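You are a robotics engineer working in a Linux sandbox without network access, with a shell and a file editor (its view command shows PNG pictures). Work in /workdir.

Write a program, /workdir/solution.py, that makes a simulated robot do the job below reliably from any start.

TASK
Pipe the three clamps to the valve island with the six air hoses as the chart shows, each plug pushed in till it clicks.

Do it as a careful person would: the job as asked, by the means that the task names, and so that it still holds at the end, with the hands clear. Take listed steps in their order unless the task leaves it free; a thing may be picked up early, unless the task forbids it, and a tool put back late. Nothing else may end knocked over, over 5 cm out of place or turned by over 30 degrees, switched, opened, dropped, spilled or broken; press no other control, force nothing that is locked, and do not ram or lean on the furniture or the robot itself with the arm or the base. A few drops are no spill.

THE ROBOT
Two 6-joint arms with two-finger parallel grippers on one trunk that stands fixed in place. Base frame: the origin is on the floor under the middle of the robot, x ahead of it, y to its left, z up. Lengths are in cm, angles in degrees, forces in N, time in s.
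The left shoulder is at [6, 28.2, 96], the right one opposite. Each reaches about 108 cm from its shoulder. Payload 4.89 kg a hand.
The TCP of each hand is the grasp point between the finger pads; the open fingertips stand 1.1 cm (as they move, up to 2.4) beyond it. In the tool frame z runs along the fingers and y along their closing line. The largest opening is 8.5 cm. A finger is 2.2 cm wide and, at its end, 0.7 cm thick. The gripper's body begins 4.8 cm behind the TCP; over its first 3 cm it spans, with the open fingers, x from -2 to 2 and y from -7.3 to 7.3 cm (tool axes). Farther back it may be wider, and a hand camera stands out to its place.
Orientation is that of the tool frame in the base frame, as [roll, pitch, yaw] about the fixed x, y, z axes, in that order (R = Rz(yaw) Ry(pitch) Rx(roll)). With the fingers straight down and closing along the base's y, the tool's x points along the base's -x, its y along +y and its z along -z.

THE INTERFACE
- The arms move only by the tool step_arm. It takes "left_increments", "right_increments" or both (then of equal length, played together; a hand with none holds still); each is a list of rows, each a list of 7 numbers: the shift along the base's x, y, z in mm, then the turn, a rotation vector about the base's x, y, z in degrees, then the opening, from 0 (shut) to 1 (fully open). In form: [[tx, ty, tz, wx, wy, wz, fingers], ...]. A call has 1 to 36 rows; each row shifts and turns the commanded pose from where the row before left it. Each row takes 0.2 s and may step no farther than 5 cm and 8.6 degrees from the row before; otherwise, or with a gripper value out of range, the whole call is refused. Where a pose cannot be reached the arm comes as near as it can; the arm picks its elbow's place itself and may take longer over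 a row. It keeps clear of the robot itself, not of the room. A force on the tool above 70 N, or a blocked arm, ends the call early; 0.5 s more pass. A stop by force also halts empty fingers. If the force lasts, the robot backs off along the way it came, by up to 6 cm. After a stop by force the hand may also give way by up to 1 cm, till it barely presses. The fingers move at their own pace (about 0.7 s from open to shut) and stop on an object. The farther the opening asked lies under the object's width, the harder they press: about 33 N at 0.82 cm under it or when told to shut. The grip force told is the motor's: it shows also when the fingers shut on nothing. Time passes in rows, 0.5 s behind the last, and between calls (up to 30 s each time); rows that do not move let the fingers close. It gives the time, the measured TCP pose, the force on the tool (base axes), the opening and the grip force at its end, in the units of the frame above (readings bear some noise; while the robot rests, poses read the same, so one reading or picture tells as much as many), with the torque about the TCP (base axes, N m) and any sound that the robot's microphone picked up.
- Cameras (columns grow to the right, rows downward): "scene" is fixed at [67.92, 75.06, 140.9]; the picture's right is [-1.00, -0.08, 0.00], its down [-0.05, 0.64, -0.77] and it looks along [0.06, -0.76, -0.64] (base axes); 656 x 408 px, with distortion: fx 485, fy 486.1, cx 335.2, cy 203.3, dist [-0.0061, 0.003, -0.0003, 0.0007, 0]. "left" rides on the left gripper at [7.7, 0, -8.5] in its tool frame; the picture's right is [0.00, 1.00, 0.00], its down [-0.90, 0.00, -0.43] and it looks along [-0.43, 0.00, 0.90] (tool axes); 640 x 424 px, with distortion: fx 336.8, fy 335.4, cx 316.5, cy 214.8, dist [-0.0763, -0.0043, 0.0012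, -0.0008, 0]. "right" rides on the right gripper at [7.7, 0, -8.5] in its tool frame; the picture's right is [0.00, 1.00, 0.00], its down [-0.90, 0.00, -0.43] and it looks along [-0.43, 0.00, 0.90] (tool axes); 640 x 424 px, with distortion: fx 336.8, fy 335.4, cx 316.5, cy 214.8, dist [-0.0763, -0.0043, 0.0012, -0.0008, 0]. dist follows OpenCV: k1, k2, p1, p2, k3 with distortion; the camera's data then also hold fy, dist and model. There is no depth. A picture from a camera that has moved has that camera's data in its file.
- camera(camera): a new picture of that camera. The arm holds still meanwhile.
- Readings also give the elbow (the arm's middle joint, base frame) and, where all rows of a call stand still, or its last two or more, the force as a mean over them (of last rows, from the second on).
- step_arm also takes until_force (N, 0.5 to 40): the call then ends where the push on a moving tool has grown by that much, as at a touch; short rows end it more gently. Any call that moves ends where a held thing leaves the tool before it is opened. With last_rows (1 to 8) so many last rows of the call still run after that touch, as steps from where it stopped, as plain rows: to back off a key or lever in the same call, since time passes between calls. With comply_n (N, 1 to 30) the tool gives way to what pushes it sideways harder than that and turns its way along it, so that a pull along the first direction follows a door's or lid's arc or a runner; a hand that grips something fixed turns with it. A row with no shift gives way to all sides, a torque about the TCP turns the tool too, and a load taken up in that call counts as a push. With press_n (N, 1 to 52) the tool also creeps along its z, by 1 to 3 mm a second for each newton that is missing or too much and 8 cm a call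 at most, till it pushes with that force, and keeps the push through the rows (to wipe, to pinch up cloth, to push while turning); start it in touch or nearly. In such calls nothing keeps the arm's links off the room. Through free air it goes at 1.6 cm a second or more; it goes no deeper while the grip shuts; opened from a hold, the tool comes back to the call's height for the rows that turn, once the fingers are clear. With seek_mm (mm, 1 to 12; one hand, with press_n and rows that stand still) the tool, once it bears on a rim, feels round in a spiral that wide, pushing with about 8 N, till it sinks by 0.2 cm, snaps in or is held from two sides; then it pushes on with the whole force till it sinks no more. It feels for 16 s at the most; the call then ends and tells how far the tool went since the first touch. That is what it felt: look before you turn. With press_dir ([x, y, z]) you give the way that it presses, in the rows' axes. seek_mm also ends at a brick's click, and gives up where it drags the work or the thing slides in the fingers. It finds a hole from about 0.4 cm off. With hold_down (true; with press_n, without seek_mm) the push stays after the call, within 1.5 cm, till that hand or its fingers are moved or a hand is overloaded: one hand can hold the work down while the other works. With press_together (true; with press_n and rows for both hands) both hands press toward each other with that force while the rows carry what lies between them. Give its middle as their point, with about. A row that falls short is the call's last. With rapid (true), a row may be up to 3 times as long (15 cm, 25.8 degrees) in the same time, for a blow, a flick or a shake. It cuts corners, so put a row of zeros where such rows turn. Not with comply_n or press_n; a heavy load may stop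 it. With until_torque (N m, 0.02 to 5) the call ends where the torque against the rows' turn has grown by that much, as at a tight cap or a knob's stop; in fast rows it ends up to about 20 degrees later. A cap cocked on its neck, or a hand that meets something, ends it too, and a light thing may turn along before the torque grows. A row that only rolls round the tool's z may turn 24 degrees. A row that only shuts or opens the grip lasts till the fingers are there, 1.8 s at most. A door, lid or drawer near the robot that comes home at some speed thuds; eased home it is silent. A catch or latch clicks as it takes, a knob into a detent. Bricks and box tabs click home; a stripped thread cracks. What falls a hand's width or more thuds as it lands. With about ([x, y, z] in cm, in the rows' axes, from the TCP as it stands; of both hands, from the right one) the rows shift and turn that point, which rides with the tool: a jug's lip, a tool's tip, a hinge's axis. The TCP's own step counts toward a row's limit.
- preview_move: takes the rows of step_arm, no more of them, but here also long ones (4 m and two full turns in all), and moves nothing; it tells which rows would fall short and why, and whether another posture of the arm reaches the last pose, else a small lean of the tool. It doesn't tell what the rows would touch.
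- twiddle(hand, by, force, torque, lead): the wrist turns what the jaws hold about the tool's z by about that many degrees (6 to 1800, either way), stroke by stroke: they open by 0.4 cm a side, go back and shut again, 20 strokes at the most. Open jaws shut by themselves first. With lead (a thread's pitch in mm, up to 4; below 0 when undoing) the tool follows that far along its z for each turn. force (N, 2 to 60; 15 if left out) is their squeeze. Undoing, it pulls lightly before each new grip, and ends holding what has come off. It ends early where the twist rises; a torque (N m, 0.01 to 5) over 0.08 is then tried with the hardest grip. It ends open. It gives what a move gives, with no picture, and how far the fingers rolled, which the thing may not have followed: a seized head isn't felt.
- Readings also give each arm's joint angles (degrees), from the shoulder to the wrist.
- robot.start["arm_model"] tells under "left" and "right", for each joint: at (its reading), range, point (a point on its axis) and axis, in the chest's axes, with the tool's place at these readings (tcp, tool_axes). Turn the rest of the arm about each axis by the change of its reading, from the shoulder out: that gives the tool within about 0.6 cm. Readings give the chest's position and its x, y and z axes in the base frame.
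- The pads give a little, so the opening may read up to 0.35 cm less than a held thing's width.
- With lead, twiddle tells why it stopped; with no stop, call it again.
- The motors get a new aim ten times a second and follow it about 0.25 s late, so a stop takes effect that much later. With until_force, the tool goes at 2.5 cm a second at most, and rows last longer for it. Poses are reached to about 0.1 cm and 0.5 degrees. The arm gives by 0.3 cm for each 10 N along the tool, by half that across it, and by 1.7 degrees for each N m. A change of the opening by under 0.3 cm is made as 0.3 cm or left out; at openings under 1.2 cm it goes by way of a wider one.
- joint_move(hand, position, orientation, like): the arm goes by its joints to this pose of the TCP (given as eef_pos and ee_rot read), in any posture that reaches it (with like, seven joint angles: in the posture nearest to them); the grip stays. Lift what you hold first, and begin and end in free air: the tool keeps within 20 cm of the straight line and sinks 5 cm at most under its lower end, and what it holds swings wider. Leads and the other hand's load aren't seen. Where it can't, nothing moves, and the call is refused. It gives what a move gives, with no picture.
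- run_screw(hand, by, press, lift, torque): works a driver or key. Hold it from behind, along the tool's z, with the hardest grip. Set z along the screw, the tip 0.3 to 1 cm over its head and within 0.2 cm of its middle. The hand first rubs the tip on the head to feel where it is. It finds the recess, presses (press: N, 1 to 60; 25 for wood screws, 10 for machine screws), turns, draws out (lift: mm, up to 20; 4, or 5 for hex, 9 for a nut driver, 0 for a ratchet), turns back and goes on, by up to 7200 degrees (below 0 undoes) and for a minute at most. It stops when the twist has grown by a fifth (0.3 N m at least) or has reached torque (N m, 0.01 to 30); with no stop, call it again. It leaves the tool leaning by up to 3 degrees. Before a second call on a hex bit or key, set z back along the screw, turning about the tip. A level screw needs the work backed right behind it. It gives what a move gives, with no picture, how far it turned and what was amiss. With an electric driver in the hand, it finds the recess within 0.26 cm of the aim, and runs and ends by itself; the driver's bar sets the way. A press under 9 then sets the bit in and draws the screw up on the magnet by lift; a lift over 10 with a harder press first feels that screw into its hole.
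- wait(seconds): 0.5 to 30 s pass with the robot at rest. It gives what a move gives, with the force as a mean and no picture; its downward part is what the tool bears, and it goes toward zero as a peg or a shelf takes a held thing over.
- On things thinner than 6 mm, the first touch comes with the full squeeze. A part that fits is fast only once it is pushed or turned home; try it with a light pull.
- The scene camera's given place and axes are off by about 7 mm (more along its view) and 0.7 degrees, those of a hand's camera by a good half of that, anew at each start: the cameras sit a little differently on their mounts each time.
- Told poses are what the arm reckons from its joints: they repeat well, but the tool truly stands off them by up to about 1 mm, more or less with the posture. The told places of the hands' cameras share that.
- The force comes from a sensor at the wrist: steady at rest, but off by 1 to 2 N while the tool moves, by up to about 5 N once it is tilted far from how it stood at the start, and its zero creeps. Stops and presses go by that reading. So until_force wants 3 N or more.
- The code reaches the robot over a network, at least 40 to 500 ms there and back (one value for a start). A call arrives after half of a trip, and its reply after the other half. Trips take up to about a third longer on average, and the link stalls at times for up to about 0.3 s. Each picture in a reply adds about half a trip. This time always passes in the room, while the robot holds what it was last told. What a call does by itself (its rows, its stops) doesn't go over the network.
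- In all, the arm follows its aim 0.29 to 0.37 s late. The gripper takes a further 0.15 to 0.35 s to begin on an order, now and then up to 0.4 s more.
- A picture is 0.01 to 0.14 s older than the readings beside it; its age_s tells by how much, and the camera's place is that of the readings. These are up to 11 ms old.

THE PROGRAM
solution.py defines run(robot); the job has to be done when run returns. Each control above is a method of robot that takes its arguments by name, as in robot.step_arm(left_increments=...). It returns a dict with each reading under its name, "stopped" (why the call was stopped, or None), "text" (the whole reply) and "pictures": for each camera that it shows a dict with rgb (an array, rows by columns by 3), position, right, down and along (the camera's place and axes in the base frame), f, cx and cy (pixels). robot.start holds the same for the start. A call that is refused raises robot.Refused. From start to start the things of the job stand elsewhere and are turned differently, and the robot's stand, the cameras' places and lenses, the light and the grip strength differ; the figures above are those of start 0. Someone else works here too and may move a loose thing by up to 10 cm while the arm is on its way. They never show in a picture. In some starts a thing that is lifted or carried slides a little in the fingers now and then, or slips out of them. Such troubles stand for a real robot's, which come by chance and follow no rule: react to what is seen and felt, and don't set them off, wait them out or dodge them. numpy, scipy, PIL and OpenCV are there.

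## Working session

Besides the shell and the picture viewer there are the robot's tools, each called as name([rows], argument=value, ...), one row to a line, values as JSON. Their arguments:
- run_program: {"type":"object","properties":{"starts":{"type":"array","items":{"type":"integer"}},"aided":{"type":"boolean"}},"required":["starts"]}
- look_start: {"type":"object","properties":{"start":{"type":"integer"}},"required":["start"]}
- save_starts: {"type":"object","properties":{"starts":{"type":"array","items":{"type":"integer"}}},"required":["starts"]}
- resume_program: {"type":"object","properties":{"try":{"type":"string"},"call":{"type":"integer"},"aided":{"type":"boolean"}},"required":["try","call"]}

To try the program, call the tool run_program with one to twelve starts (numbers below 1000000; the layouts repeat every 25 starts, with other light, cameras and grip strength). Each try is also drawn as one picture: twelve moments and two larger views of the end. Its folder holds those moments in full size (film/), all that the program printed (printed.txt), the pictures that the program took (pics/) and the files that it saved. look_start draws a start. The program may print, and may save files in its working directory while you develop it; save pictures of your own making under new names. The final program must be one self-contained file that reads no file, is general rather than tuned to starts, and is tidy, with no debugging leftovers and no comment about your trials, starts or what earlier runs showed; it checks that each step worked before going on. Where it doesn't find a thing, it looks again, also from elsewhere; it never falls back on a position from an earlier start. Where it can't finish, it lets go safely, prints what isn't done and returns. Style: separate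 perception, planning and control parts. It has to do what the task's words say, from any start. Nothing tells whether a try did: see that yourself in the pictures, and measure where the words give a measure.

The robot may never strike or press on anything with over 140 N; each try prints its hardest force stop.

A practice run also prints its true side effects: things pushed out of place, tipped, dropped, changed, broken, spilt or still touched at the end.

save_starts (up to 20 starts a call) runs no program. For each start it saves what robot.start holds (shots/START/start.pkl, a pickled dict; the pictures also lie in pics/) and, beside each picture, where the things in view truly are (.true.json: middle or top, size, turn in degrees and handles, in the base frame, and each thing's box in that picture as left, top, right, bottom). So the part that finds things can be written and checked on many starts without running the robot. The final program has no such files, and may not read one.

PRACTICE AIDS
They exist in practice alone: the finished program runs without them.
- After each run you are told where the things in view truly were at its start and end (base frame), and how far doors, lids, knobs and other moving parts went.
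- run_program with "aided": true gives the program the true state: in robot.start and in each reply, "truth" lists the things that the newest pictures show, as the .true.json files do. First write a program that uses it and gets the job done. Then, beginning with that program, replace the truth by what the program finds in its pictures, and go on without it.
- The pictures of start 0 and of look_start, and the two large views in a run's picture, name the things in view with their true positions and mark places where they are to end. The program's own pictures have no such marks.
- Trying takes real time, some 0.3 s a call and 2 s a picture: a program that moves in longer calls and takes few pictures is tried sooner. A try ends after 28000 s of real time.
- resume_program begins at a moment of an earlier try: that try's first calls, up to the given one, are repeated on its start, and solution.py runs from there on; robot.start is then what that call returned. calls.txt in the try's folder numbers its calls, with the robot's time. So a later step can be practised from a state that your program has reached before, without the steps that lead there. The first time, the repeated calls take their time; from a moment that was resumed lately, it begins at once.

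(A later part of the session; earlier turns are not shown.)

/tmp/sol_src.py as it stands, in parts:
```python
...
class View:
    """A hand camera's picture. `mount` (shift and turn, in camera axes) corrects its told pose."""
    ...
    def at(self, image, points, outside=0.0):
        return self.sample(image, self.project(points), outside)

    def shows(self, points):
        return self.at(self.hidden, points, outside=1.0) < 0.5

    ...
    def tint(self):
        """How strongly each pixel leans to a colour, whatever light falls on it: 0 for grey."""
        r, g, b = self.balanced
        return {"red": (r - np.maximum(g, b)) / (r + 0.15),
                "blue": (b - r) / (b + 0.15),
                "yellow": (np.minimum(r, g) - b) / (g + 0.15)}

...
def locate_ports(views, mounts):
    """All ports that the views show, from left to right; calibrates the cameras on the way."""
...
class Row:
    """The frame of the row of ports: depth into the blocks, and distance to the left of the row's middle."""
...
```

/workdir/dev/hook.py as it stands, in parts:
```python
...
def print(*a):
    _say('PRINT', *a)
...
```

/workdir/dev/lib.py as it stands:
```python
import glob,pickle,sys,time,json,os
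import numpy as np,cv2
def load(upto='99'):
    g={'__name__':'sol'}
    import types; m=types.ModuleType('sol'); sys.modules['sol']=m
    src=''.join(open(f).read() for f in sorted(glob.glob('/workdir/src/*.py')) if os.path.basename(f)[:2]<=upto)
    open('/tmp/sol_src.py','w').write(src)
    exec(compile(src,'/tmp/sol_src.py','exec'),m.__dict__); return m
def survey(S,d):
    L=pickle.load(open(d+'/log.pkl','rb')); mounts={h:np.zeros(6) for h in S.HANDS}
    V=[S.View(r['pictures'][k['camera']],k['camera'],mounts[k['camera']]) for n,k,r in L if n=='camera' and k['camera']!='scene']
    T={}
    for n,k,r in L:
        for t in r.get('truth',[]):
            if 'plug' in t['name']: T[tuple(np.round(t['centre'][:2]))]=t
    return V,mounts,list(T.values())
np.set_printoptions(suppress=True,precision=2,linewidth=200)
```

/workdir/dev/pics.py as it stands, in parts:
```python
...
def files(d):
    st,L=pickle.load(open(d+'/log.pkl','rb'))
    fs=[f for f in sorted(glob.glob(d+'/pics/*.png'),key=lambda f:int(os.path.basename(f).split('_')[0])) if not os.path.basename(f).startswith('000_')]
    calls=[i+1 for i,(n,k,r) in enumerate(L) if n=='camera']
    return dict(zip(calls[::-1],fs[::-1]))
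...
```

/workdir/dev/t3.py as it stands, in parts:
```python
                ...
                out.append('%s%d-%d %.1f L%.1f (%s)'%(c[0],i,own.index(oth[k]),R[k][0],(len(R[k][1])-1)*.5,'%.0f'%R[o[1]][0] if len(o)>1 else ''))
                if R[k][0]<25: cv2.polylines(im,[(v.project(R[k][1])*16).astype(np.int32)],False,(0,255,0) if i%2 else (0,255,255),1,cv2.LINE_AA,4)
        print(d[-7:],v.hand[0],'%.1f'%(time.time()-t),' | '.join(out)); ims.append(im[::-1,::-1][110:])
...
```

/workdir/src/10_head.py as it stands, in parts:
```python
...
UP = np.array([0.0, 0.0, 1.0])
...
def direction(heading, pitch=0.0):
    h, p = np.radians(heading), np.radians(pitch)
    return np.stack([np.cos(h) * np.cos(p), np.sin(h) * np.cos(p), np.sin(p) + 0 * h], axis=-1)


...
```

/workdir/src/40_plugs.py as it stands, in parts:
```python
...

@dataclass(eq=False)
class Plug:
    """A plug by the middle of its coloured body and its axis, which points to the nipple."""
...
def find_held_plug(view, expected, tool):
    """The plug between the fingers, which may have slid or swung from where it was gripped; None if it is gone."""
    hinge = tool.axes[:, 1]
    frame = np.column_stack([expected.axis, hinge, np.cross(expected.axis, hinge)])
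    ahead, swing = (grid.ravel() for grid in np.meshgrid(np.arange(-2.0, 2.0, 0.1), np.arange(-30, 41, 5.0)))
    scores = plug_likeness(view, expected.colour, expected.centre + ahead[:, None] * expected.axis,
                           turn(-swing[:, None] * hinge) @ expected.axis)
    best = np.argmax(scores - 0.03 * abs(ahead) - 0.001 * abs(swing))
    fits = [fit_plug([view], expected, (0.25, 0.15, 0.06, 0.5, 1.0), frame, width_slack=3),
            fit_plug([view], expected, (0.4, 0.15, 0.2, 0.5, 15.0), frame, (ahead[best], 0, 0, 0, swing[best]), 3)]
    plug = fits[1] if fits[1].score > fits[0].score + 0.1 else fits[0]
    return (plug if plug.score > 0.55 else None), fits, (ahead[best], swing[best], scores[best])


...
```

View /workdir/v/a.png

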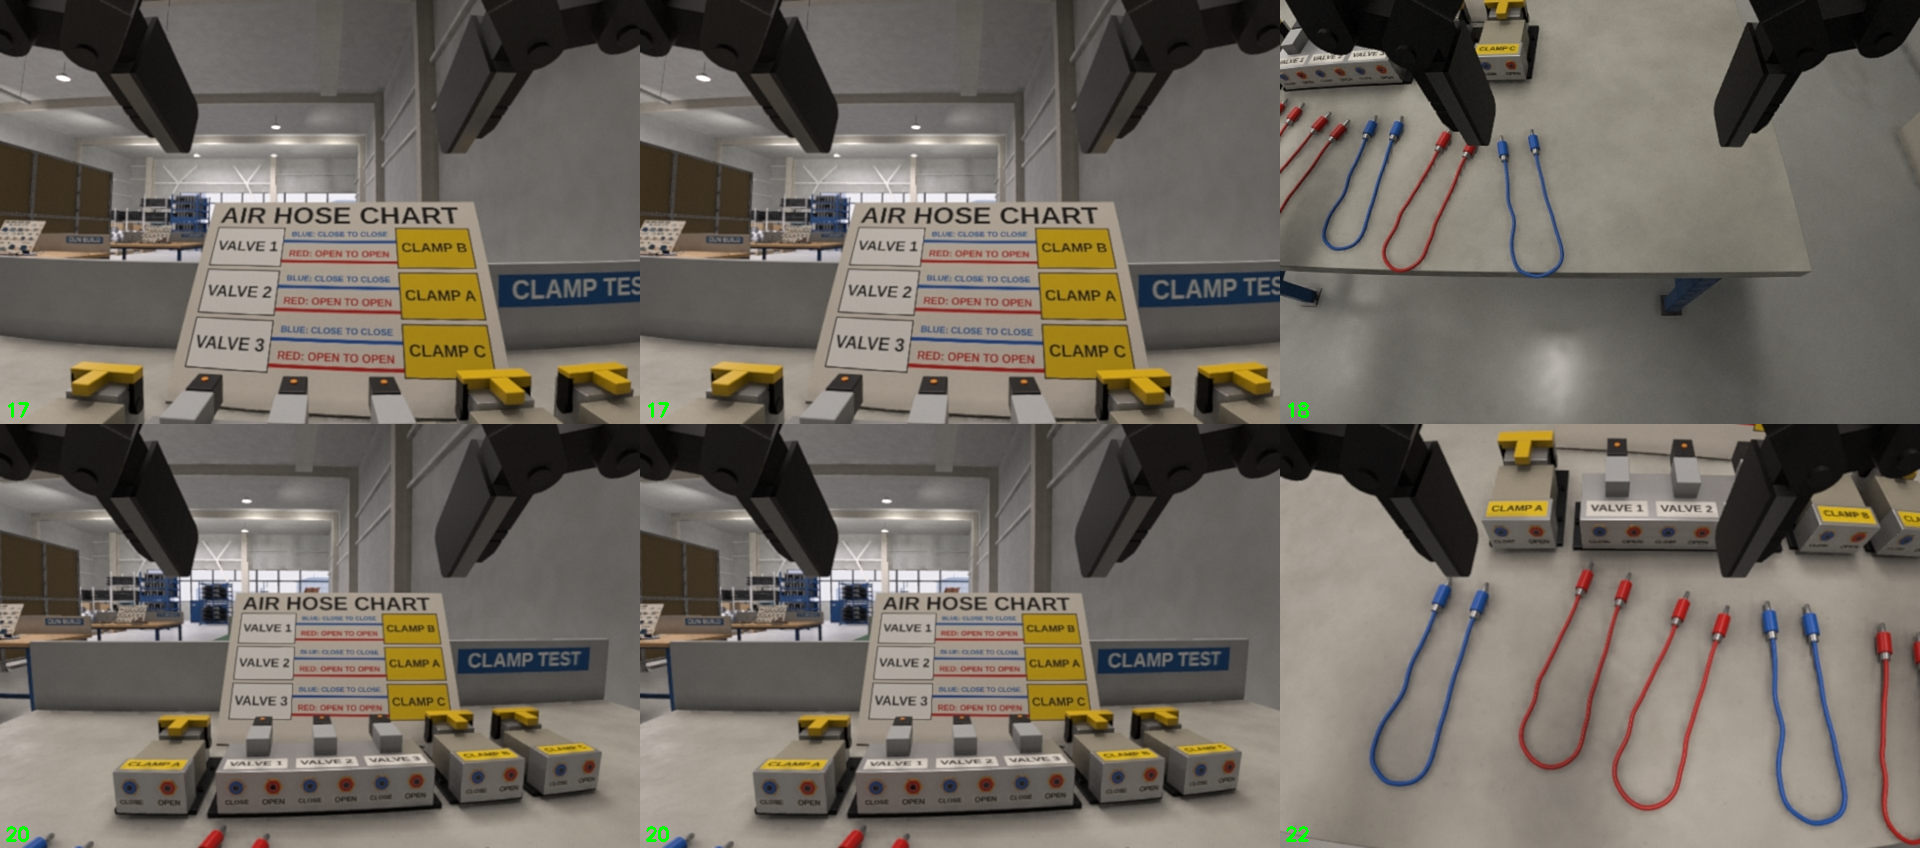

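```bash
cd /workdir && ls shots | head -40; ls shots/1 shots/1/pics; python3 - <<'E'
import json
t=json.load(open('/workdir/shots/1/pics/000_scene.true.json'))
for x in (t if isinstance(t,list) else t.values()): print(str(x)[:260])
E
for r in 0 3 5; do grep -B3 "something lies" runs/009_start$r/log.txt | grep -E "pick|until" | cut -c1-190; done
```

```text
0
1
10
11
12
13
14
15
16
17
18
19
2
20
21
22
23
24
25
26
3
4
5
50
6
7
8
9
shots/1:
pics
start.pkl

shots/1/pics:
000_left.json
000_left.png
000_left.true.json
000_right.json
000_right.png
000_right.true.json
000_scene.json
000_scene.png
000_scene.true.json
0.0
[{'name': 'blue air hose', 'centre': [69.6, 39.0, 74.3], 'corners': [[79.3, 35.9, 74.7], [64.6, 45.0, 74.2], [61.7, 41.1, 74.2], [76.8, 31.8, 74.7]], 'top_z': 74.7, 'box': [262, 169, 348, 185]}, {'name': 'blue hose plug', 'centre': [81.3, 34.7, 74.7], 'size': 
  pick left 15.0 [79.24  7.4  76.6 ] open 2.7 w 1.5 clutter 0.84
  #96 t162(6) l n8 {'until_force': 4} [79.27  7.41 77.04] [180.  15. 157.] F[0.6, 1.1, 1.8] o2.67/0  stopped in row 8 (left hand): the force on the tool changed by as much as was asked; the 
  pick left 15.0 [79.25  7.4  76.6 ] open 2.7 w 1.5 clutter 0.98
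  #104 t178(6) l n8 {'until_force': 4} [79.33  7.45 77.01] [-179.9   14.9  156.8] F[0.4, 0.7, 2.0] o2.75/0  stopped in row 8 (left hand): the force on the tool changed by as much as was aske
  pick left 15.0 [79.25  7.4  76.6 ] open 2.7 w 1.5 clutter 0.92
  #112 t194(6) l n8 {'until_force': 4} [79.32  7.39 77.04] [179.9  15.  156.7] F[0.6, 0.8, 2.0] o2.73/0  stopped in row 8 (left hand): the force on the tool changed by as much as was asked; 
  pick right 15.0 [ 81.85 -20.    76.71] open 2.7 w 1.5 clutter 0.53
  #234 t490(6) r n8 {'until_force': 4} [ 81.87 -20.01  77.16] [ 179.9   15.1 -158.5] F[-0.5, 0.0, 1.5] o2.71/0  stopped in row 8 (right hand): the force on the tool changed by as much as was
  pick left 15.0 [79.86  8.54 76.71] open 2.2 w 1.5 clutter 0.92
  #301 t614(4) l n8 {'until_force': 4} [79.84  8.63 78.17] [179.7  15.1 146.1] F[1.9, 0.6, 4.0] o2.21/1  stopped in row 6 (left hand): the force on the tool changed by as much as was asked; 
  pick left 15.0 [73.05  2.69 76.66] open 2.7 w 1.5 clutter 0.73
  #102 t171(4) l n9 {'until_force': 4} [73.06  2.61 79.2 ] [ 179.8   15.7 -162.1] F[0.1, 1.2, 5.1] o2.73/1  stopped in row 4 (left hand): the force on the tool changed by as much as was aske
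  pick left 15.0 [73.2   2.67 76.66] open 2.7 w 1.5 clutter 0.66
  #110 t186(4) l n9 {'until_force': 4} [73.27  2.55 79.29] [ 179.6   15.6 -162.6] F[0.0, 0.4, 6.2] o2.75/1  stopped in row 3 (left hand): the force on the tool changed by as much as was aske
  pick left 15.0 [73.21  2.68 76.66] open 2.7 w 1.5 clutter 0.66
  #118 t200(4) l n9 {'until_force': 4} [73.29  2.65 79.36] [-179.8   15.8 -161.9] F[0.0, -0.3, 5.6] o2.68/0  stopped in row 4 (left hand): the force on the tool changed by as much as was ask
  pick right 15.0 [ 69.24 -15.08  76.66] open 2.2 w 1.5 clutter 0.27
  #126 t214(8) r n8 {'until_force': 4} [ 69.28 -15.03  76.99] [-179.7   15.3  167.7] F[2.6, -0.2, 3.0] o2.24/0  stopped in row 8 (right hand): the force on the tool changed by as much as was
  pick left 15.0 [71.65 19.1  76.66] open 2.2 w 1.5 clutter 0.01
  #179 t313(6) l n8 {'until_force': 4} [71.74 19.14 77.34] [-180.    15.2  153.9] F[0.4, 0.6, 2.5] o2.20/0  stopped in row 8 (left hand): the force on the tool changed by as much as was aske
  pick left 15.0 [71.77 19.41 76.66] open 2.7 w 1.5 clutter 0.02
  #187 t328(6) l n8 {'until_force': 4} [71.83 19.42 77.33] [-179.9   15.   153.8] F[0.1, 1.2, 1.9] o2.75/0  stopped in row 8 (left hand): the force on the tool changed by as much as was aske
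```

```bash
cd /workdir && for r in 0 3 5; do echo == $r; grep -E "^ports|^SURVEY|^JOB" runs/009_start$r/log.txt | cut -c1-300 | head -14; done
```

```text
== 0
ports [88.58 27.7  77.91] [ 88.51 -26.53  77.88] {'left': array([-0.32,  0.22,  0.25, -0.03,  0.46, -0.23]), 'right': array([ 0.05, -0.25, -0.61,  0.19, -0.02, -0.32])}
SURVEY 0b(78,-3,h-2,0.95) 1b(81,30,h-9,0.92) 2b(78,-8,h-3,0.91) 3b(74,-26,h13,0.90) 4b(75,-31,h13,0.89) 5b(82,35,h-9,0.88) 6r(82,13,h-18,0.91) 7r(74,-21,h-18,0.94) 8r(76,-17,h-18,0.92) 9r(78,2,h-22,0.89) 10r(80,7,h-22,0.87) 11r(84,18,h-17,0.83) || 0-2 v12 m23 1-5 v11 m23 3-4 v12 m23 6-11 v12 m24 7-8
JOB 11 r(83.72 17.86 74.59 h-17 p-0.0 s0.83) -> port 1 [88.64 23.48 77.9 ]
SURVEY 0b(78,-3,h-6,0.92) 1b(81,30,h-9,0.91) 2b(78,-8,h-6,0.90) 3b(74,-26,h13,0.91) 4b(75,-31,h13,0.89) 5b(82,35,h-9,0.88) 6r(83,13,h-26,0.83) 7r(74,-21,h-17,0.94) 8r(76,-17,h-19,0.91) 9r(78,2,h-22,0.87) 10r(80,7,h-21,0.94) || 0-2 v12 m35 1-5 v12 m35 3-4 v11 m35 6-11 v12 m35 7-8 v12 m35 9-10 v12 m36
JOB 6 r(82.52 13.09 74.59 h-26 p-0.0 s0.83) -> port 5 [88.58  4.05 77.89]
SURVEY 0b(78,-3,h-2,0.94) 1b(81,30,h-9,0.89) 2b(78,-8,h-6,0.89) 3b(74,-26,h13,0.91) 4b(75,-31,h13,0.84) 5b(82,35,h-9,0.88) 7r(74,-21,h-18,0.93) 8r(76,-17,h-19,0.92) 9r(78,2,h-22,0.89) 10r(80,7,h-24,0.83) || 0-2 v12 m41 1-5 v12 m41 3-4 v12 m41 7-8 v12 m42 9-10 v12 m42
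JOB 5 b(81.62 34.81 74.59 h-9 p-0.0 s0.88) -> port 0 [88.58 27.7  77.91]
SURVEY 0b(78,-3,h-3,0.91) 1b(85,28,h23,0.82) 2b(78,-8,h-6,0.89) 3b(74,-26,h13,0.89) 4b(75,-31,h13,0.86) 5b(89,29,h-1,0.75) 7r(74,-21,h-18,0.93) 8r(76,-17,h-18,0.91) 9r(78,2,h-23,0.87) 10r(80,7,h-24,0.85) || 0-2 v12 m42 1-5 v9 m41 3-4 v12 m41 7-8 v12 m45 9-10 v12 m45
JOB 5 b(88.87 28.53 74.59 h-1 p0.0 s0.75) -> port 0 [88.58 27.7  77.91]
SURVEY 0b(78,-3,h-2,0.94) 1b(85,29,h24,0.86) 2b(78,-8,h-3,0.88) 3b(74,-26,h14,0.90) 4b(75,-31,h13,0.84) 5b(89,29,h-0,0.77) 7r(74,-21,h-18,0.94) 8r(76,-17,h-18,0.89) 9r(78,2,h-23,0.89) 10r(80,7,h-23,0.83) || 0-2 v12 m42 1-5 v9 m42 3-4 v12 m42 7-8 v12 m47 9-10 v12 m47
JOB 5 b(88.83 28.56 74.59 h-0 p0.0 s0.77) -> port 0 [88.58 27.7  77.91]
SURVEY 0b(78,-3,h-3,0.93) 1b(85,29,h24,0.85) 2b(78,-8,h-3,0.87) 3b(74,-26,h13,0.90) 4b(75,-31,h13,0.84) 5b(89,29,h1,0.73) 7r(74,-21,h-18,0.93) 8r(76,-17,h-18,0.91) 9r(78,2,h-22,0.92) 10r(80,7,h-23,0.81) || 0-2 v12 m42 1-5 v9 m42 3-4 v12 m42 7-8 v12 m48 9-10 v12 m48
JOB 1 b(85.34 28.56 74.59 h24 p-0.0 s0.85) -> port 4 [88.55  8.05 77.89]
SURVEY 0b(78,-3,h-2,0.92) 1b(85,29,h24,0.80) 2b(78,-8,h-5,0.89) 3b(74,-26,h13,0.91) 4b(75,-31,h13,0.85) 5b(89,31,h-1,0.69) 7r(74,-21,h-18,0.94) 8r(76,-17,h-19,0.90) 9r(78,2,h-24,0.88) 10r(80,7,h-23,0.85) || 0-2 v12 m41 1-5 v9 m41 3-4 v12 m41 7-8 v12 m48 9-10 v12 m48
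== 3
ports [88.65 22.57 77.99] [ 88.68 -31.59  77.99] {'left': array([ 0.02,  0.57,  0.59, -0.1 , -0.08,  0.56]), 'right': array([-0.11,  0.02, -0.17, -0.14, -0.14,  0.12])}
SURVEY 0b(84,-9,h-2,0.98) 1b(84,-14,h-1,0.99) 2b(81,-35,h28,0.96) 3b(78,-30,h29,0.94) 4b(81,24,h-19,0.91) 5b(82,29,h-19,0.86) 6r(80,-19,h-11,0.96) 7r(83,-1,h11,0.96) 8r(79,-24,h-11,0.94) 9r(80,9,h-17,0.85) 10r(82,13,h-17,0.84) 11r(82,4,h12,0.83) || 0-1 v12 m24 2-3 v12 m23 4-5 v11 m23 6-8 v12 m24 7-1
JOB 1 b(83.57 -13.51 74.71 h-1 p-0.0 s0.99) -> port 8 [ 88.64 -16.4   77.99]
SURVEY 0b(84,-9,h8,0.97) 1b(86,-15,h7,0.95) 2b(81,-35,h28,0.97) 3b(78,-30,h29,0.92) 4b(81,24,h-20,0.93) 5b(82,29,h-19,0.86) 6r(80,-19,h-12,0.90) 7r(83,-1,h11,0.95) 8r(79,-24,h-14,0.95) 9r(80,9,h-17,0.81) 10r(82,13,h-17,0.85) 11r(82,4,h12,0.83) || 0-1 v12 m35 2-3 v12 m35 4-5 v11 m35 6-8 v11 m35 7-11 
JOB 1 b(85.69 -15.21 74.71 h7 p-0.0 s0.95) -> port 8 [ 88.64 -16.4   77.99]
SURVEY 0b(84,-8,h11,0.98) 2b(81,-35,h28,0.97) 3b(78,-30,h28,0.92) 4b(81,24,h-20,0.92) 5b(82,29,h-19,0.88) 6r(80,-19,h-11,0.92) 7r(83,-1,h11,0.97) 8r(79,-24,h-15,0.96) 9r(80,9,h-17,0.86) 10r(82,13,h-17,0.85) 11r(82,4,h11,0.83) || 0-1 v12 m41 2-3 v12 m41 4-5 v12 m41 6-8 v10 m39 7-11 v12 m39 9-10 v12 m
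JOB 0 b(84.49 -8.23 74.71 h11 p-0.0 s0.98) -> port 2 [88.65 10.96 77.99]
SURVEY 0b(85,-8,h19,0.95) 2b(81,-34,h29,0.97) 3b(78,-30,h29,0.93) 4b(81,24,h-20,0.91) 5b(82,29,h-19,0.84) 6r(80,-19,h-11,0.92) 7r(83,-1,h11,0.96) 8r(79,-24,h-11,0.93) 9r(80,9,h-17,0.85) 10r(82,13,h-17,0.84) 11r(82,4,h12,0.83) || 0-1 v12 m44 2-3 v12 m44 4-5 v11 m44 6-8 v10 m41 7-11 v11 m41 9-10 v12 m
JOB 0 b(85.10 -7.62 74.71 h19 p-0.0 s0.95) -> port 2 [88.65 10.96 77.99]
SURVEY 2b(81,-34,h28,0.95) 3b(78,-30,h29,0.94) 4b(81,24,h-20,0.92) 5b(82,29,h-20,0.86) 6r(80,-19,h-12,0.94) 7r(83,-1,h11,0.97) 8r(79,-24,h-11,0.91) 9r(80,9,h-17,0.00) 10r(82,13,h-16,0.86) 11r(82,4,h12,0.87) || 2-3 v12 m45 4-5 v12 m45 6-8 v12 m42 7-11 v10 m42 9-10 v12 m43
JOB 11 r(81.69 3.97 74.71 h12 p-0.0 s0.87) -> port 3 [88.7   6.96 77.99]
SURVEY 2b(81,-34,h29,0.97) 3b(78,-30,h30,0.92) 4b(81,24,h-20,0.92) 5b(82,29,h-19,0.87) 6r(80,-19,h-11,0.91) 7r(86,-1,h-2,0.99) 8r(79,-24,h-11,0.94) 9r(80,9,h-17,0.60) 10r(82,13,h-17,0.85) || 2-3 v12 m46 4-5 v12 m46 6-8 v12 m44 7-11 v10 m44 9-10 v12 m44
JOB 7 r(86.01 -0.78 74.71 h-2 p-0.0 s0.99) -> port 9 [ 88.69 -20.6   78.  ]
SURVEY 2b(81,-35,h29,0.95) 3b(78,-30,h29,0.92) 4b(81,24,h-20,0.93) 5b(82,29,h-20,0.87) 6r(80,-19,h-11,0.93) 7r(89,-20,h-2,0.65) 8r(79,-24,h-12,0.95) 9r(89,-23,h-12,0.75) 10r(82,13,h-16,0.87) || 2-3 v12 m47 4-5 v12 m47 6-8 v12 m35 7-11 v3 m25 9-10 v0 m25
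== 5
ports [78.51 32.68 77.99] [ 78.54 -21.53  77.98] {'left': array([ 0.14, -0.12,  0.59, -0.11,  0.25, -0.56]), 'right': array([ 0.28, -0.04, -0.54, -0.03,  0.33,  0.34])}
SURVEY 0b(74,-25,h9,0.93) 1b(75,-30,h8,0.91) 2b(73,-3,h2,0.91) 3b(72,2,h2,0.89) 4b(69,36,h-31,0.85) 5b(66,32,h-32,0.82) 6r(70,-15,h-9,0.92) 7r(71,-11,h-12,0.95) 8r(73,11,h6,0.89) 9r(74,6,h5,0.89) 10r(70,20,h12,0.84) 11r(69,24,h13,0.74) || 0-1 v12 m22 2-3 v12 m22 4-5 v11 m22 6-7 v12 m23 8-9 v11 m23 1
JOB 1 b(74.86 -29.89 74.65 h8 p-0.0 s0.91) -> port 10 [ 78.48 -17.32  77.99]
SURVEY 0b(75,-23,h-36,0.87) 2b(73,-2,h2,0.93) 3b(72,2,h2,0.90) 4b(69,36,h-31,0.89) 5b(66,32,h-32,0.85) 6r(70,-15,h-9,0.91) 7r(71,-11,h-12,0.95) 8r(73,11,h5,0.89) 9r(74,6,h5,0.90) 10r(70,20,h12,0.86) 11r(69,24,h11,0.75) || 0-1 v11 m33 2-3 v12 m33 4-5 v11 m33 6-7 v12 m35 8-9 v12 m34 10-11 v11 m34
JOB 0 b(74.60 -23.07 74.65 h-36 p-0.0 s0.87) -> port 6 [78.49  5.08 77.99]
SURVEY 2b(73,-2,h5,0.85) 3b(72,2,h2,0.85) 4b(69,36,h-31,0.87) 5b(66,32,h-31,0.82) 6r(70,-15,h-12,0.85) 7r(71,-11,h-12,0.00) 8r(73,11,h7,0.91) 9r(74,6,h5,0.91) 10r(70,20,h12,0.85) 11r(69,24,h11,0.74) || 2-3 v12 m38 4-5 v10 m38 6-7 v12 m40 8-9 v11 m39 10-11 v11 m39
JOB 8 r(73.31 10.74 74.65 h7 p-0.0 s0.91) -> port 3 [78.53 17.08 78.  ]
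SURVEY 2b(73,-2,h5,0.82) 3b(73,2,h3,0.83) 4b(69,36,h-31,0.86) 5b(66,32,h-31,0.81) 6r(70,-15,h-12,0.85) 7r(71,-11,h-12,0.00) 9r(74,6,h-17,0.90) 10r(70,20,h12,0.85) 11r(69,24,h12,0.78) || 2-3 v12 m41 4-5 v10 m41 6-7 v12 m42 8-9 v12 m42 10-11 v11 m42
JOB 9 r(74.44 5.82 74.65 h-17 p-0.0 s0.90) -> port 9 [ 78.56 -10.52  77.98]
SURVEY 2b(73,-2,h4,0.82) 3b(73,2,h2,0.84) 4b(69,36,h-31,0.84) 5b(66,32,h-31,0.84) 6r(70,-15,h-13,0.85) 7r(71,-11,h-12,0.00) 9r(74,6,h-17,0.90) 10r(71,20,h12,0.86) 11r(69,24,h11,0.74) || 2-3 v12 m43 4-5 v10 m43 6-7 v12 m44 8-9 v12 m44 10-11 v11 m44
JOB 9 r(74.47 5.82 74.65 h-17 p-0.0 s0.90) -> port 9 [ 78.56 -10.52  77.98]
SURVEY 2b(73,-2,h4,0.86) 3b(73,2,h2,0.81) 4b(69,36,h-31,0.87) 5b(66,32,h-32,0.81) 6r(70,-15,h-13,0.82) 7r(71,-11,h-12,0.00) 9r(74,6,h-17,0.91) 10r(70,19,h12,0.86) 11r(69,24,h11,0.78) || 2-3 v12 m44 4-5 v11 m44 6-7 v12 m45 8-9 v12 m45 10-11 v11 m45
JOB 9 r(74.46 5.80 74.65 h-17 p-0.0 s0.91) -> port 9 [ 78.56 -10.52  77.98]
SURVEY 2b(73,-2,h4,0.85) 3b(73,2,h2,0.83) 4b(69,36,h-31,0.89) 5b(66,32,h-32,0.87) 6r(70,-15,h-12,0.82) 7r(71,-11,h-12,0.00) 9r(74,6,h-19,0.89) 10r(70,20,h12,0.85) 11r(69,24,h13,0.72) || 2-3 v11 m43 4-5 v10 m43 6-7 v12 m45 8-9 v12 m45 10-11 v11 m45
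```

```bash
cd /workdir && python3 - <<'E'
import json,numpy as np,cv2,glob
t=json.load(open('/workdir/shots/1/pics/000_scene.true.json'))
print(t.keys())
k=[x for x in t if isinstance(t[x],list)][0]
print(set(x['name'] for x in t[k])); print([x for x in t[k] if 'plug' in x['name']][0])
ims=[]
for s in range(25):
    im=cv2.imread('shots/%d/pics/000_scene.png'%s)
    im=cv2.convertScaleAbs(im,alpha=140/np.median(im[150:,200:400])) 
    im=cv2.resize(im[60:,110:530],None,fx=0.92,fy=0.92,interpolation=cv2.INTER_AREA); cv2.putText(im,str(s),(5,20),0,0.7,(0,255,0),2); ims.append(im)
cv2.imwrite('v/a.png',np.vstack([np.hstack(ims[i:i+5]) for i in range(0,25,5)]))
E
python3 -c "import mujoco" 2>&1; python3 -c "import numba" 2>&1; which gcc g++
```

```text
dict_keys(['time_s', 'things'])
{'red air hose', 'blue air hose', 'red hose plug', 'blue hose plug'}
{'name': 'blue hose plug', 'centre': [81.3, 34.7, 74.7], 'size': [1.5, 1.5, 4.9], 'yaw': -121.0, 'tilt': 90, 'foot_top_z': [74.0, 75.5], 'box': [348, 173, 370, 182]}
Traceback (most recent call last):
  File "<string>", line 1, in <module>
    import numba
ModuleNotFoundError: No module named 'numba'which: no gcc in (/usr/local/sbin:/usr/local/bin:/usr/sbin:/usr/bin:/sbin:/bin)
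which: no g++ in (/usr/local/sbin:/usr/local/bin:/usr/sbin:/usr/bin:/sbin:/bin)
```

View /workdir/v/a.png

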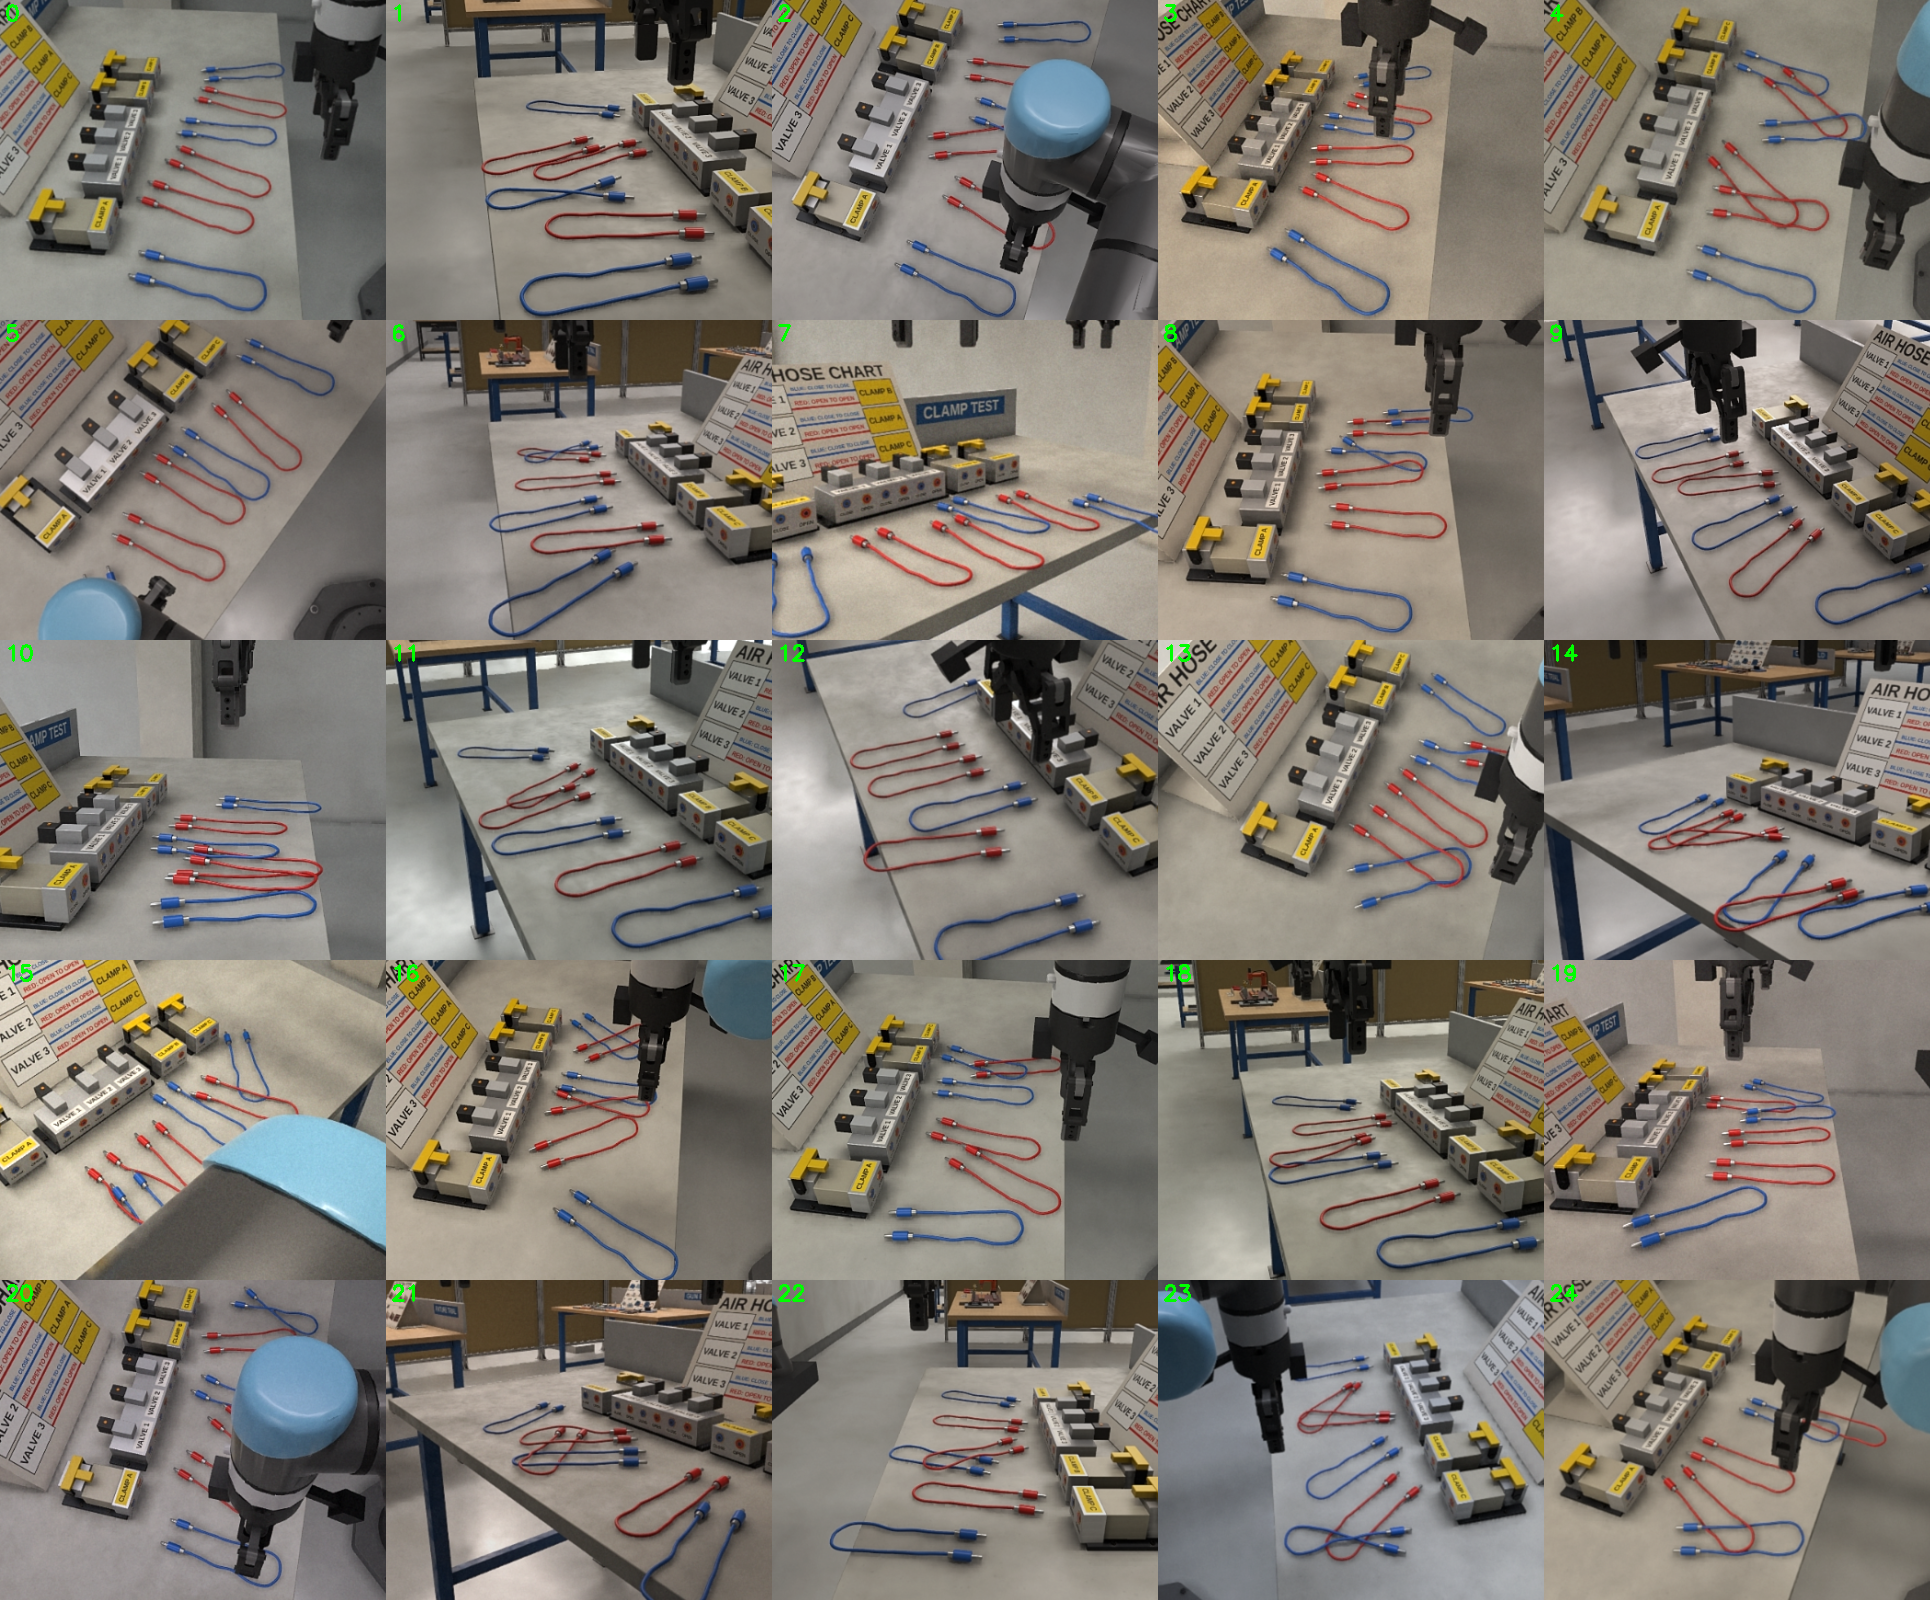

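```bash
cd /workdir && python3 dev/pics.py 009_start5 57,58,158,159,234,235
```

```text
(no output)
```

View /workdir/v/a.png

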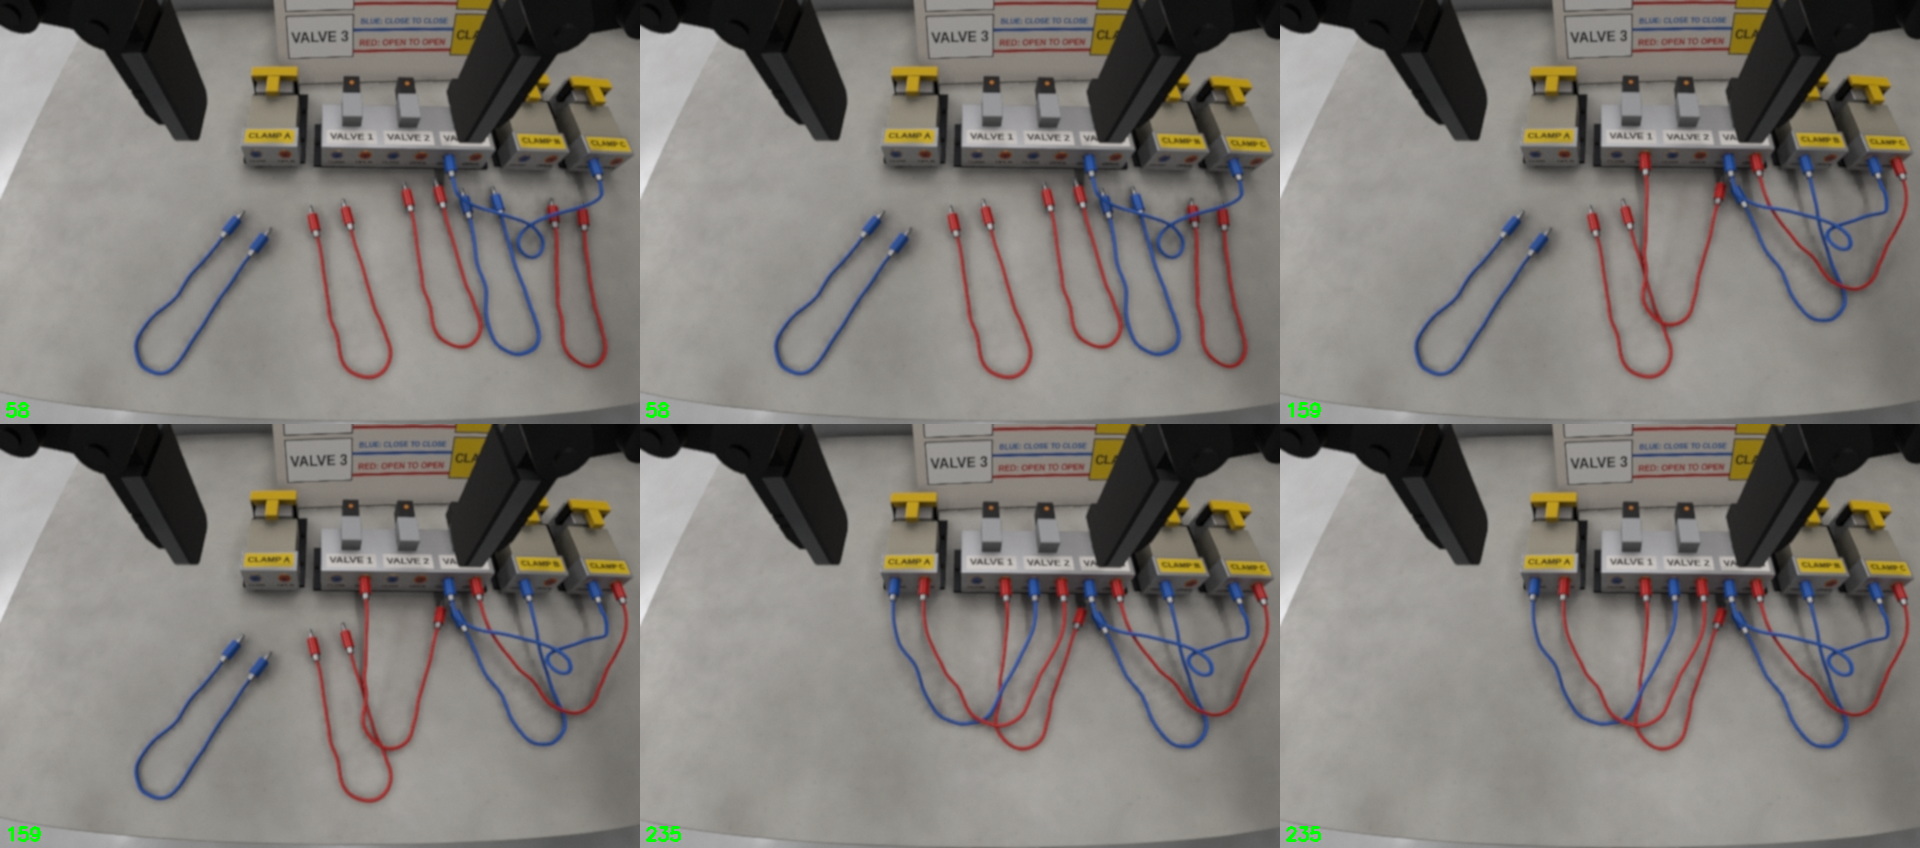

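```bash
cd /workdir && sed -i 's/    return (plug if plug.score > 0.55 else None), fits, (ahead\[best\], swing\[best\], scores\[best\])/    return plug if plug.score > 0.55 else None/' src/40_plugs.py && cat > dev/offline.py <<'E'
# views of a run by call number, with the run's calibration, for the current sources
import sys,re,pickle,glob,numpy as np,cv2
sys.path.insert(0,'/workdir/dev')
from lib import load
from pics import files
class Run:
    def __init__(s,S,name):
        s.S=S; s.d=glob.glob('/workdir/runs/'+name)[0]; s.start,s.L=pickle.load(open(s.d+'/log.pkl','rb')); s.F=files(s.d)
        s.text=open(s.d+'/log.txt').read().split('\n'); s.mounts={h:np.zeros(6) for h in S.HANDS}; s.V={}
        k=[i for i,l in enumerate(s.text) if l.startswith('ports')][0]
        s.nports=max(int(l.split()[0][1:]) for l in s.text[:k] if l.strip().startswith('#'))
        s.ports=S.locate_ports([s.view(n) for n in sorted(s.F) if n<=s.nports],s.mounts)
    def view(s,n):
        if n not in s.V:
            _,k,r=s.L[n-1]; h=k['camera']
            s.V[n]=s.S.View(dict(r['pictures'][h],rgb=cv2.imread(s.F[n])[...,::-1].copy()),h,s.mounts[h])
        return s.V[n]
E
cat > src/35_chart.py <<'E'
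# ---- chart and labels ----------------------------------------------------------------

PRINT_SCALE = 0.06
CHART_LEAN = 35.0
LABEL_RISE = 2.0


@dataclass
class Name:
    """A printed name such as "CLAMP A": its ink at a fixed size, its ground, and its box in the flattened picture."""
    ink: np.ndarray
    on_yellow: bool
    box: tuple


def flatten(view, top_left, right, down, width, height):
    """The points of a rectangle in space, row by row, and the brightest colour plane of a picture there."""
    columns, rows = np.meshgrid(np.arange(0, width, PRINT_SCALE), np.arange(0, height, PRINT_SCALE))
    points = top_left + columns[..., None] * right + rows[..., None] * down
    return points, view.at(view.rgb.max(axis=2).astype(np.float32), points)


def find_names(view, points, grey, letter_height):
    """The lines of black print in a flattened picture that have the shape of a name."""
    size = int(letter_height / PRINT_SCALE)
    ground = cv2.morphologyEx(grey, cv2.MORPH_CLOSE, np.ones((size // 2 | 1,) * 2, np.uint8))
    ink = 1 - grey / np.maximum(ground, 1)
    labels, boxes = cv2.connectedComponentsWithStats((ink > 0.24).astype(np.uint8))[1:3]
    letters = (abs(np.log(boxes[:, cv2.CC_STAT_HEIGHT] / size)) < 0.55)[labels]
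    lines = cv2.morphologyEx(letters.astype(np.uint8), cv2.MORPH_CLOSE, np.ones((1, int(0.75 * size) | 1), np.uint8))
    names = []
    for x, y, w, h, area in cv2.connectedComponentsWithStats(lines)[2][1:]:
        window = np.s_[y:y + h, x:x + w]
        if 3.5 < w / h < 9 and area > 0.55 * w * h and view.at(view.painted, points[window]).mean() < 0.1:
            names.append(Name(cv2.resize(ink[window], (120, 20), interpolation=cv2.INTER_AREA),
                              view.at(view.tint["yellow"], points[window]).mean() > 0.25, (x, y, w, h)))
    return names


def read_label(views, row, station):
    """The name on top of the block above a pair of ports, from the sharpest picture that shows it."""
    middle = (station[0].position + station[1].position) / 2 + LABEL_RISE * UP
    for view in sorted(views, key=lambda view: ((view.position - middle) ** 2).sum() / (view.position - middle)[2]):
        points, grey = flatten(view, middle + 4 * row.across + 3.6 * row.axis, -row.across, -row.axis, 8, 3.6)
        names = find_names(view, points, grey, 1.1) if view.shows(points[::6, ::6]).all() else []
        if len(names) == 1:
            return names[0]
    return None


def read_chart_rows(view, row):
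    """The chart's rows, each as the name of a valve and the name of a clamp."""
    down = -direction(row.heading, 90 - CHART_LEAN)
    points, grey = flatten(view, row.origin + 15 * row.axis + 28 * row.across - 36 * down, -row.across, down, 56, 38)
    names = find_names(view, points, grey, 1.5)
    rows = []
    for clamp in (name for name in names if name.on_yellow):
        level = [name for name in names if not name.on_yellow and name.box[0] < clamp.box[0]
                 and abs(name.box[1] - clamp.box[1]) < clamp.box[3] and abs(name.box[2] / clamp.box[2] - 1) < 0.3]
        if len(level) == 1:
            rows.append((level[0], clamp))
    return rows


def match_names(printed, labels):
    """Which label each printed name stands for, by the last letter; None if that is not clear."""
    def likeness(first, second):
        first, second = (cv2.GaussianBlur(np.pad(name.ink, 4), (0, 0), 1.0) for name in (first, second))
        return cv2.matchTemplate(first[:, -28:], second[2:-2, -24:-3], cv2.TM_CCOEFF_NORMED).max()

    if len(printed) != len(labels):
        return None
    scores = np.array([[likeness(name, label) for label in labels] for name in printed])
    ranked = sorted((scores[range(len(order)), order].sum(), order)
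                    for order in itertools.permutations(range(len(labels))))
    return ranked[-1][1] if ranked[-1][0] - ranked[-2][0] > 0.1 else None


def read_piping(chart_view, label_views, row, ports):
    """The port that each port must be joined to; None if the pictures do not tell."""
    stations = list(zip(ports[::2], ports[1::2]))
    labels = [read_label(label_views, row, station) for station in stations]
    rows = read_chart_rows(chart_view, row)
    if None in labels or 2 * len(rows) != len(stations):
        return None
    columns = []
    for printed in zip(*rows):
        kind = [k for k, label in enumerate(labels) if label.on_yellow == printed[0].on_yellow]
        order = match_names(printed, [labels[k] for k in kind])
        if order is None:
            return None
        columns.append([stations[kind[k]] for k in order])
    links = [(a, b) for valve, clamp in zip(*columns) for a in valve for b in clamp if a.colour == b.colour]
    return dict(links + [link[::-1] for link in links])
E
sed -i 's/^@dataclass\nclass Name/X/' src/35_chart.py && python3 - <<'E'
import re
p='/workdir/src/35_chart.py'; s=open(p).read().replace('@dataclass\nclass Name','@dataclass(eq=False)\nclass Name'); open(p,'w').write(s)
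E
cat > dev/t5.py <<'E'
from offline import *
S=load(); out=[]
for name in ('009_start0','009_start3','009_start5'):
    R=Run(S,name); row=S.Row(R.ports); cams=sorted(R.F); after=[n for n in cams if n>R.nports]
    LV=[R.view(n) for n in cams if n<=R.nports]+[R.view(n) for n in after[3:5]]
    st=list(zip(R.ports[::2],R.ports[1::2])); labs=[S.read_label(LV,row,s) for s in st]
    strip=[ (l.ink if l else np.zeros((20,120))) for l in labs]; print([l and (l.on_yellow,l.box) for l in labs])
    ims=[]
    for n in (after[0],after[2]):
        v=R.view(n); rows=S.read_chart_rows(v,row); print(len(rows),[(a.box,b.box) for a,b in rows])
        down=-S.direction(row.heading,90-S.CHART_LEAN)
        pts,g=S.flatten(v,row.origin+15*row.axis+28*row.across-36*down,-row.across,down,56,38)
        im=cv2.cvtColor(g.astype(np.uint8),cv2.COLOR_GRAY2BGR)
        for nm in S.find_names(v,pts,g,1.5): x,y,w,h=map(int,nm.box); cv2.rectangle(im,(x,y),(x+w,y+h),(0,255,0),2)
        ims.append(cv2.resize(im,(480,326),interpolation=cv2.INTER_AREA))
        p=S.read_piping(v,LV,row,R.ports); print(p and [R.ports.index(p[q]) for q in R.ports])
    lab=np.zeros((326,240,3),np.uint8); lab[:240]=cv2.resize((np.vstack(strip)*400).clip(0,255).astype(np.uint8),None,fx=2,fy=2)[...,None]
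    out.append(np.hstack(ims+[lab]))
cv2.imwrite('/workdir/v/a.png',np.vstack(out))
E
cd dev && python3 t5.py 2>&1 | sed 's/np.int32//g;s/np.True_/T/g;s/np.False_/F/g'
```

```text
[None, (F, ((18), (24), (67), (18))), (F, ((16), (25), (67), (17))), (F, ((20), (24), (69), (18))), (T, ((19), (25), (67), (15))), (T, ((17), (25), (96), (14)))]
3 [(((174), (265), (137), (28)), ((597), (269), (149), (25))), (((172), (378), (136), (28)), ((589), (387), (147), (26))), (((171), (486), (134), (30)), ((582), (500), (146), (28)))]
None
0 []
None
[(T, ((18), (23), (70), (16))), (F, ((18), (24), (96), (19))), (F, ((16), (24), (97), (19))), (F, ((18), (20), (99), (21))), (T, ((18), (25), (68), (16))), (T, ((17), (23), (96), (17)))]
3 [(((255), (266), (152), (31)), ((694), (267), (142), (26))), (((260), (387), (149), (29)), ((692), (384), (140), (26))), (((265), (502), (147), (29)), ((691), (496), (138), (26)))]
None
1 [(((259), (505), (148), (30)), ((691), (500), (141), (27)))]
None
[None, (F, ((18), (22), (68), (17))), (F, ((17), (23), (70), (16))), (F, ((17), (23), (70), (16))), (T, ((19), (22), (55), (15))), (T, ((18), (22), (67), (15)))]
0 []
None
0 []
None
```

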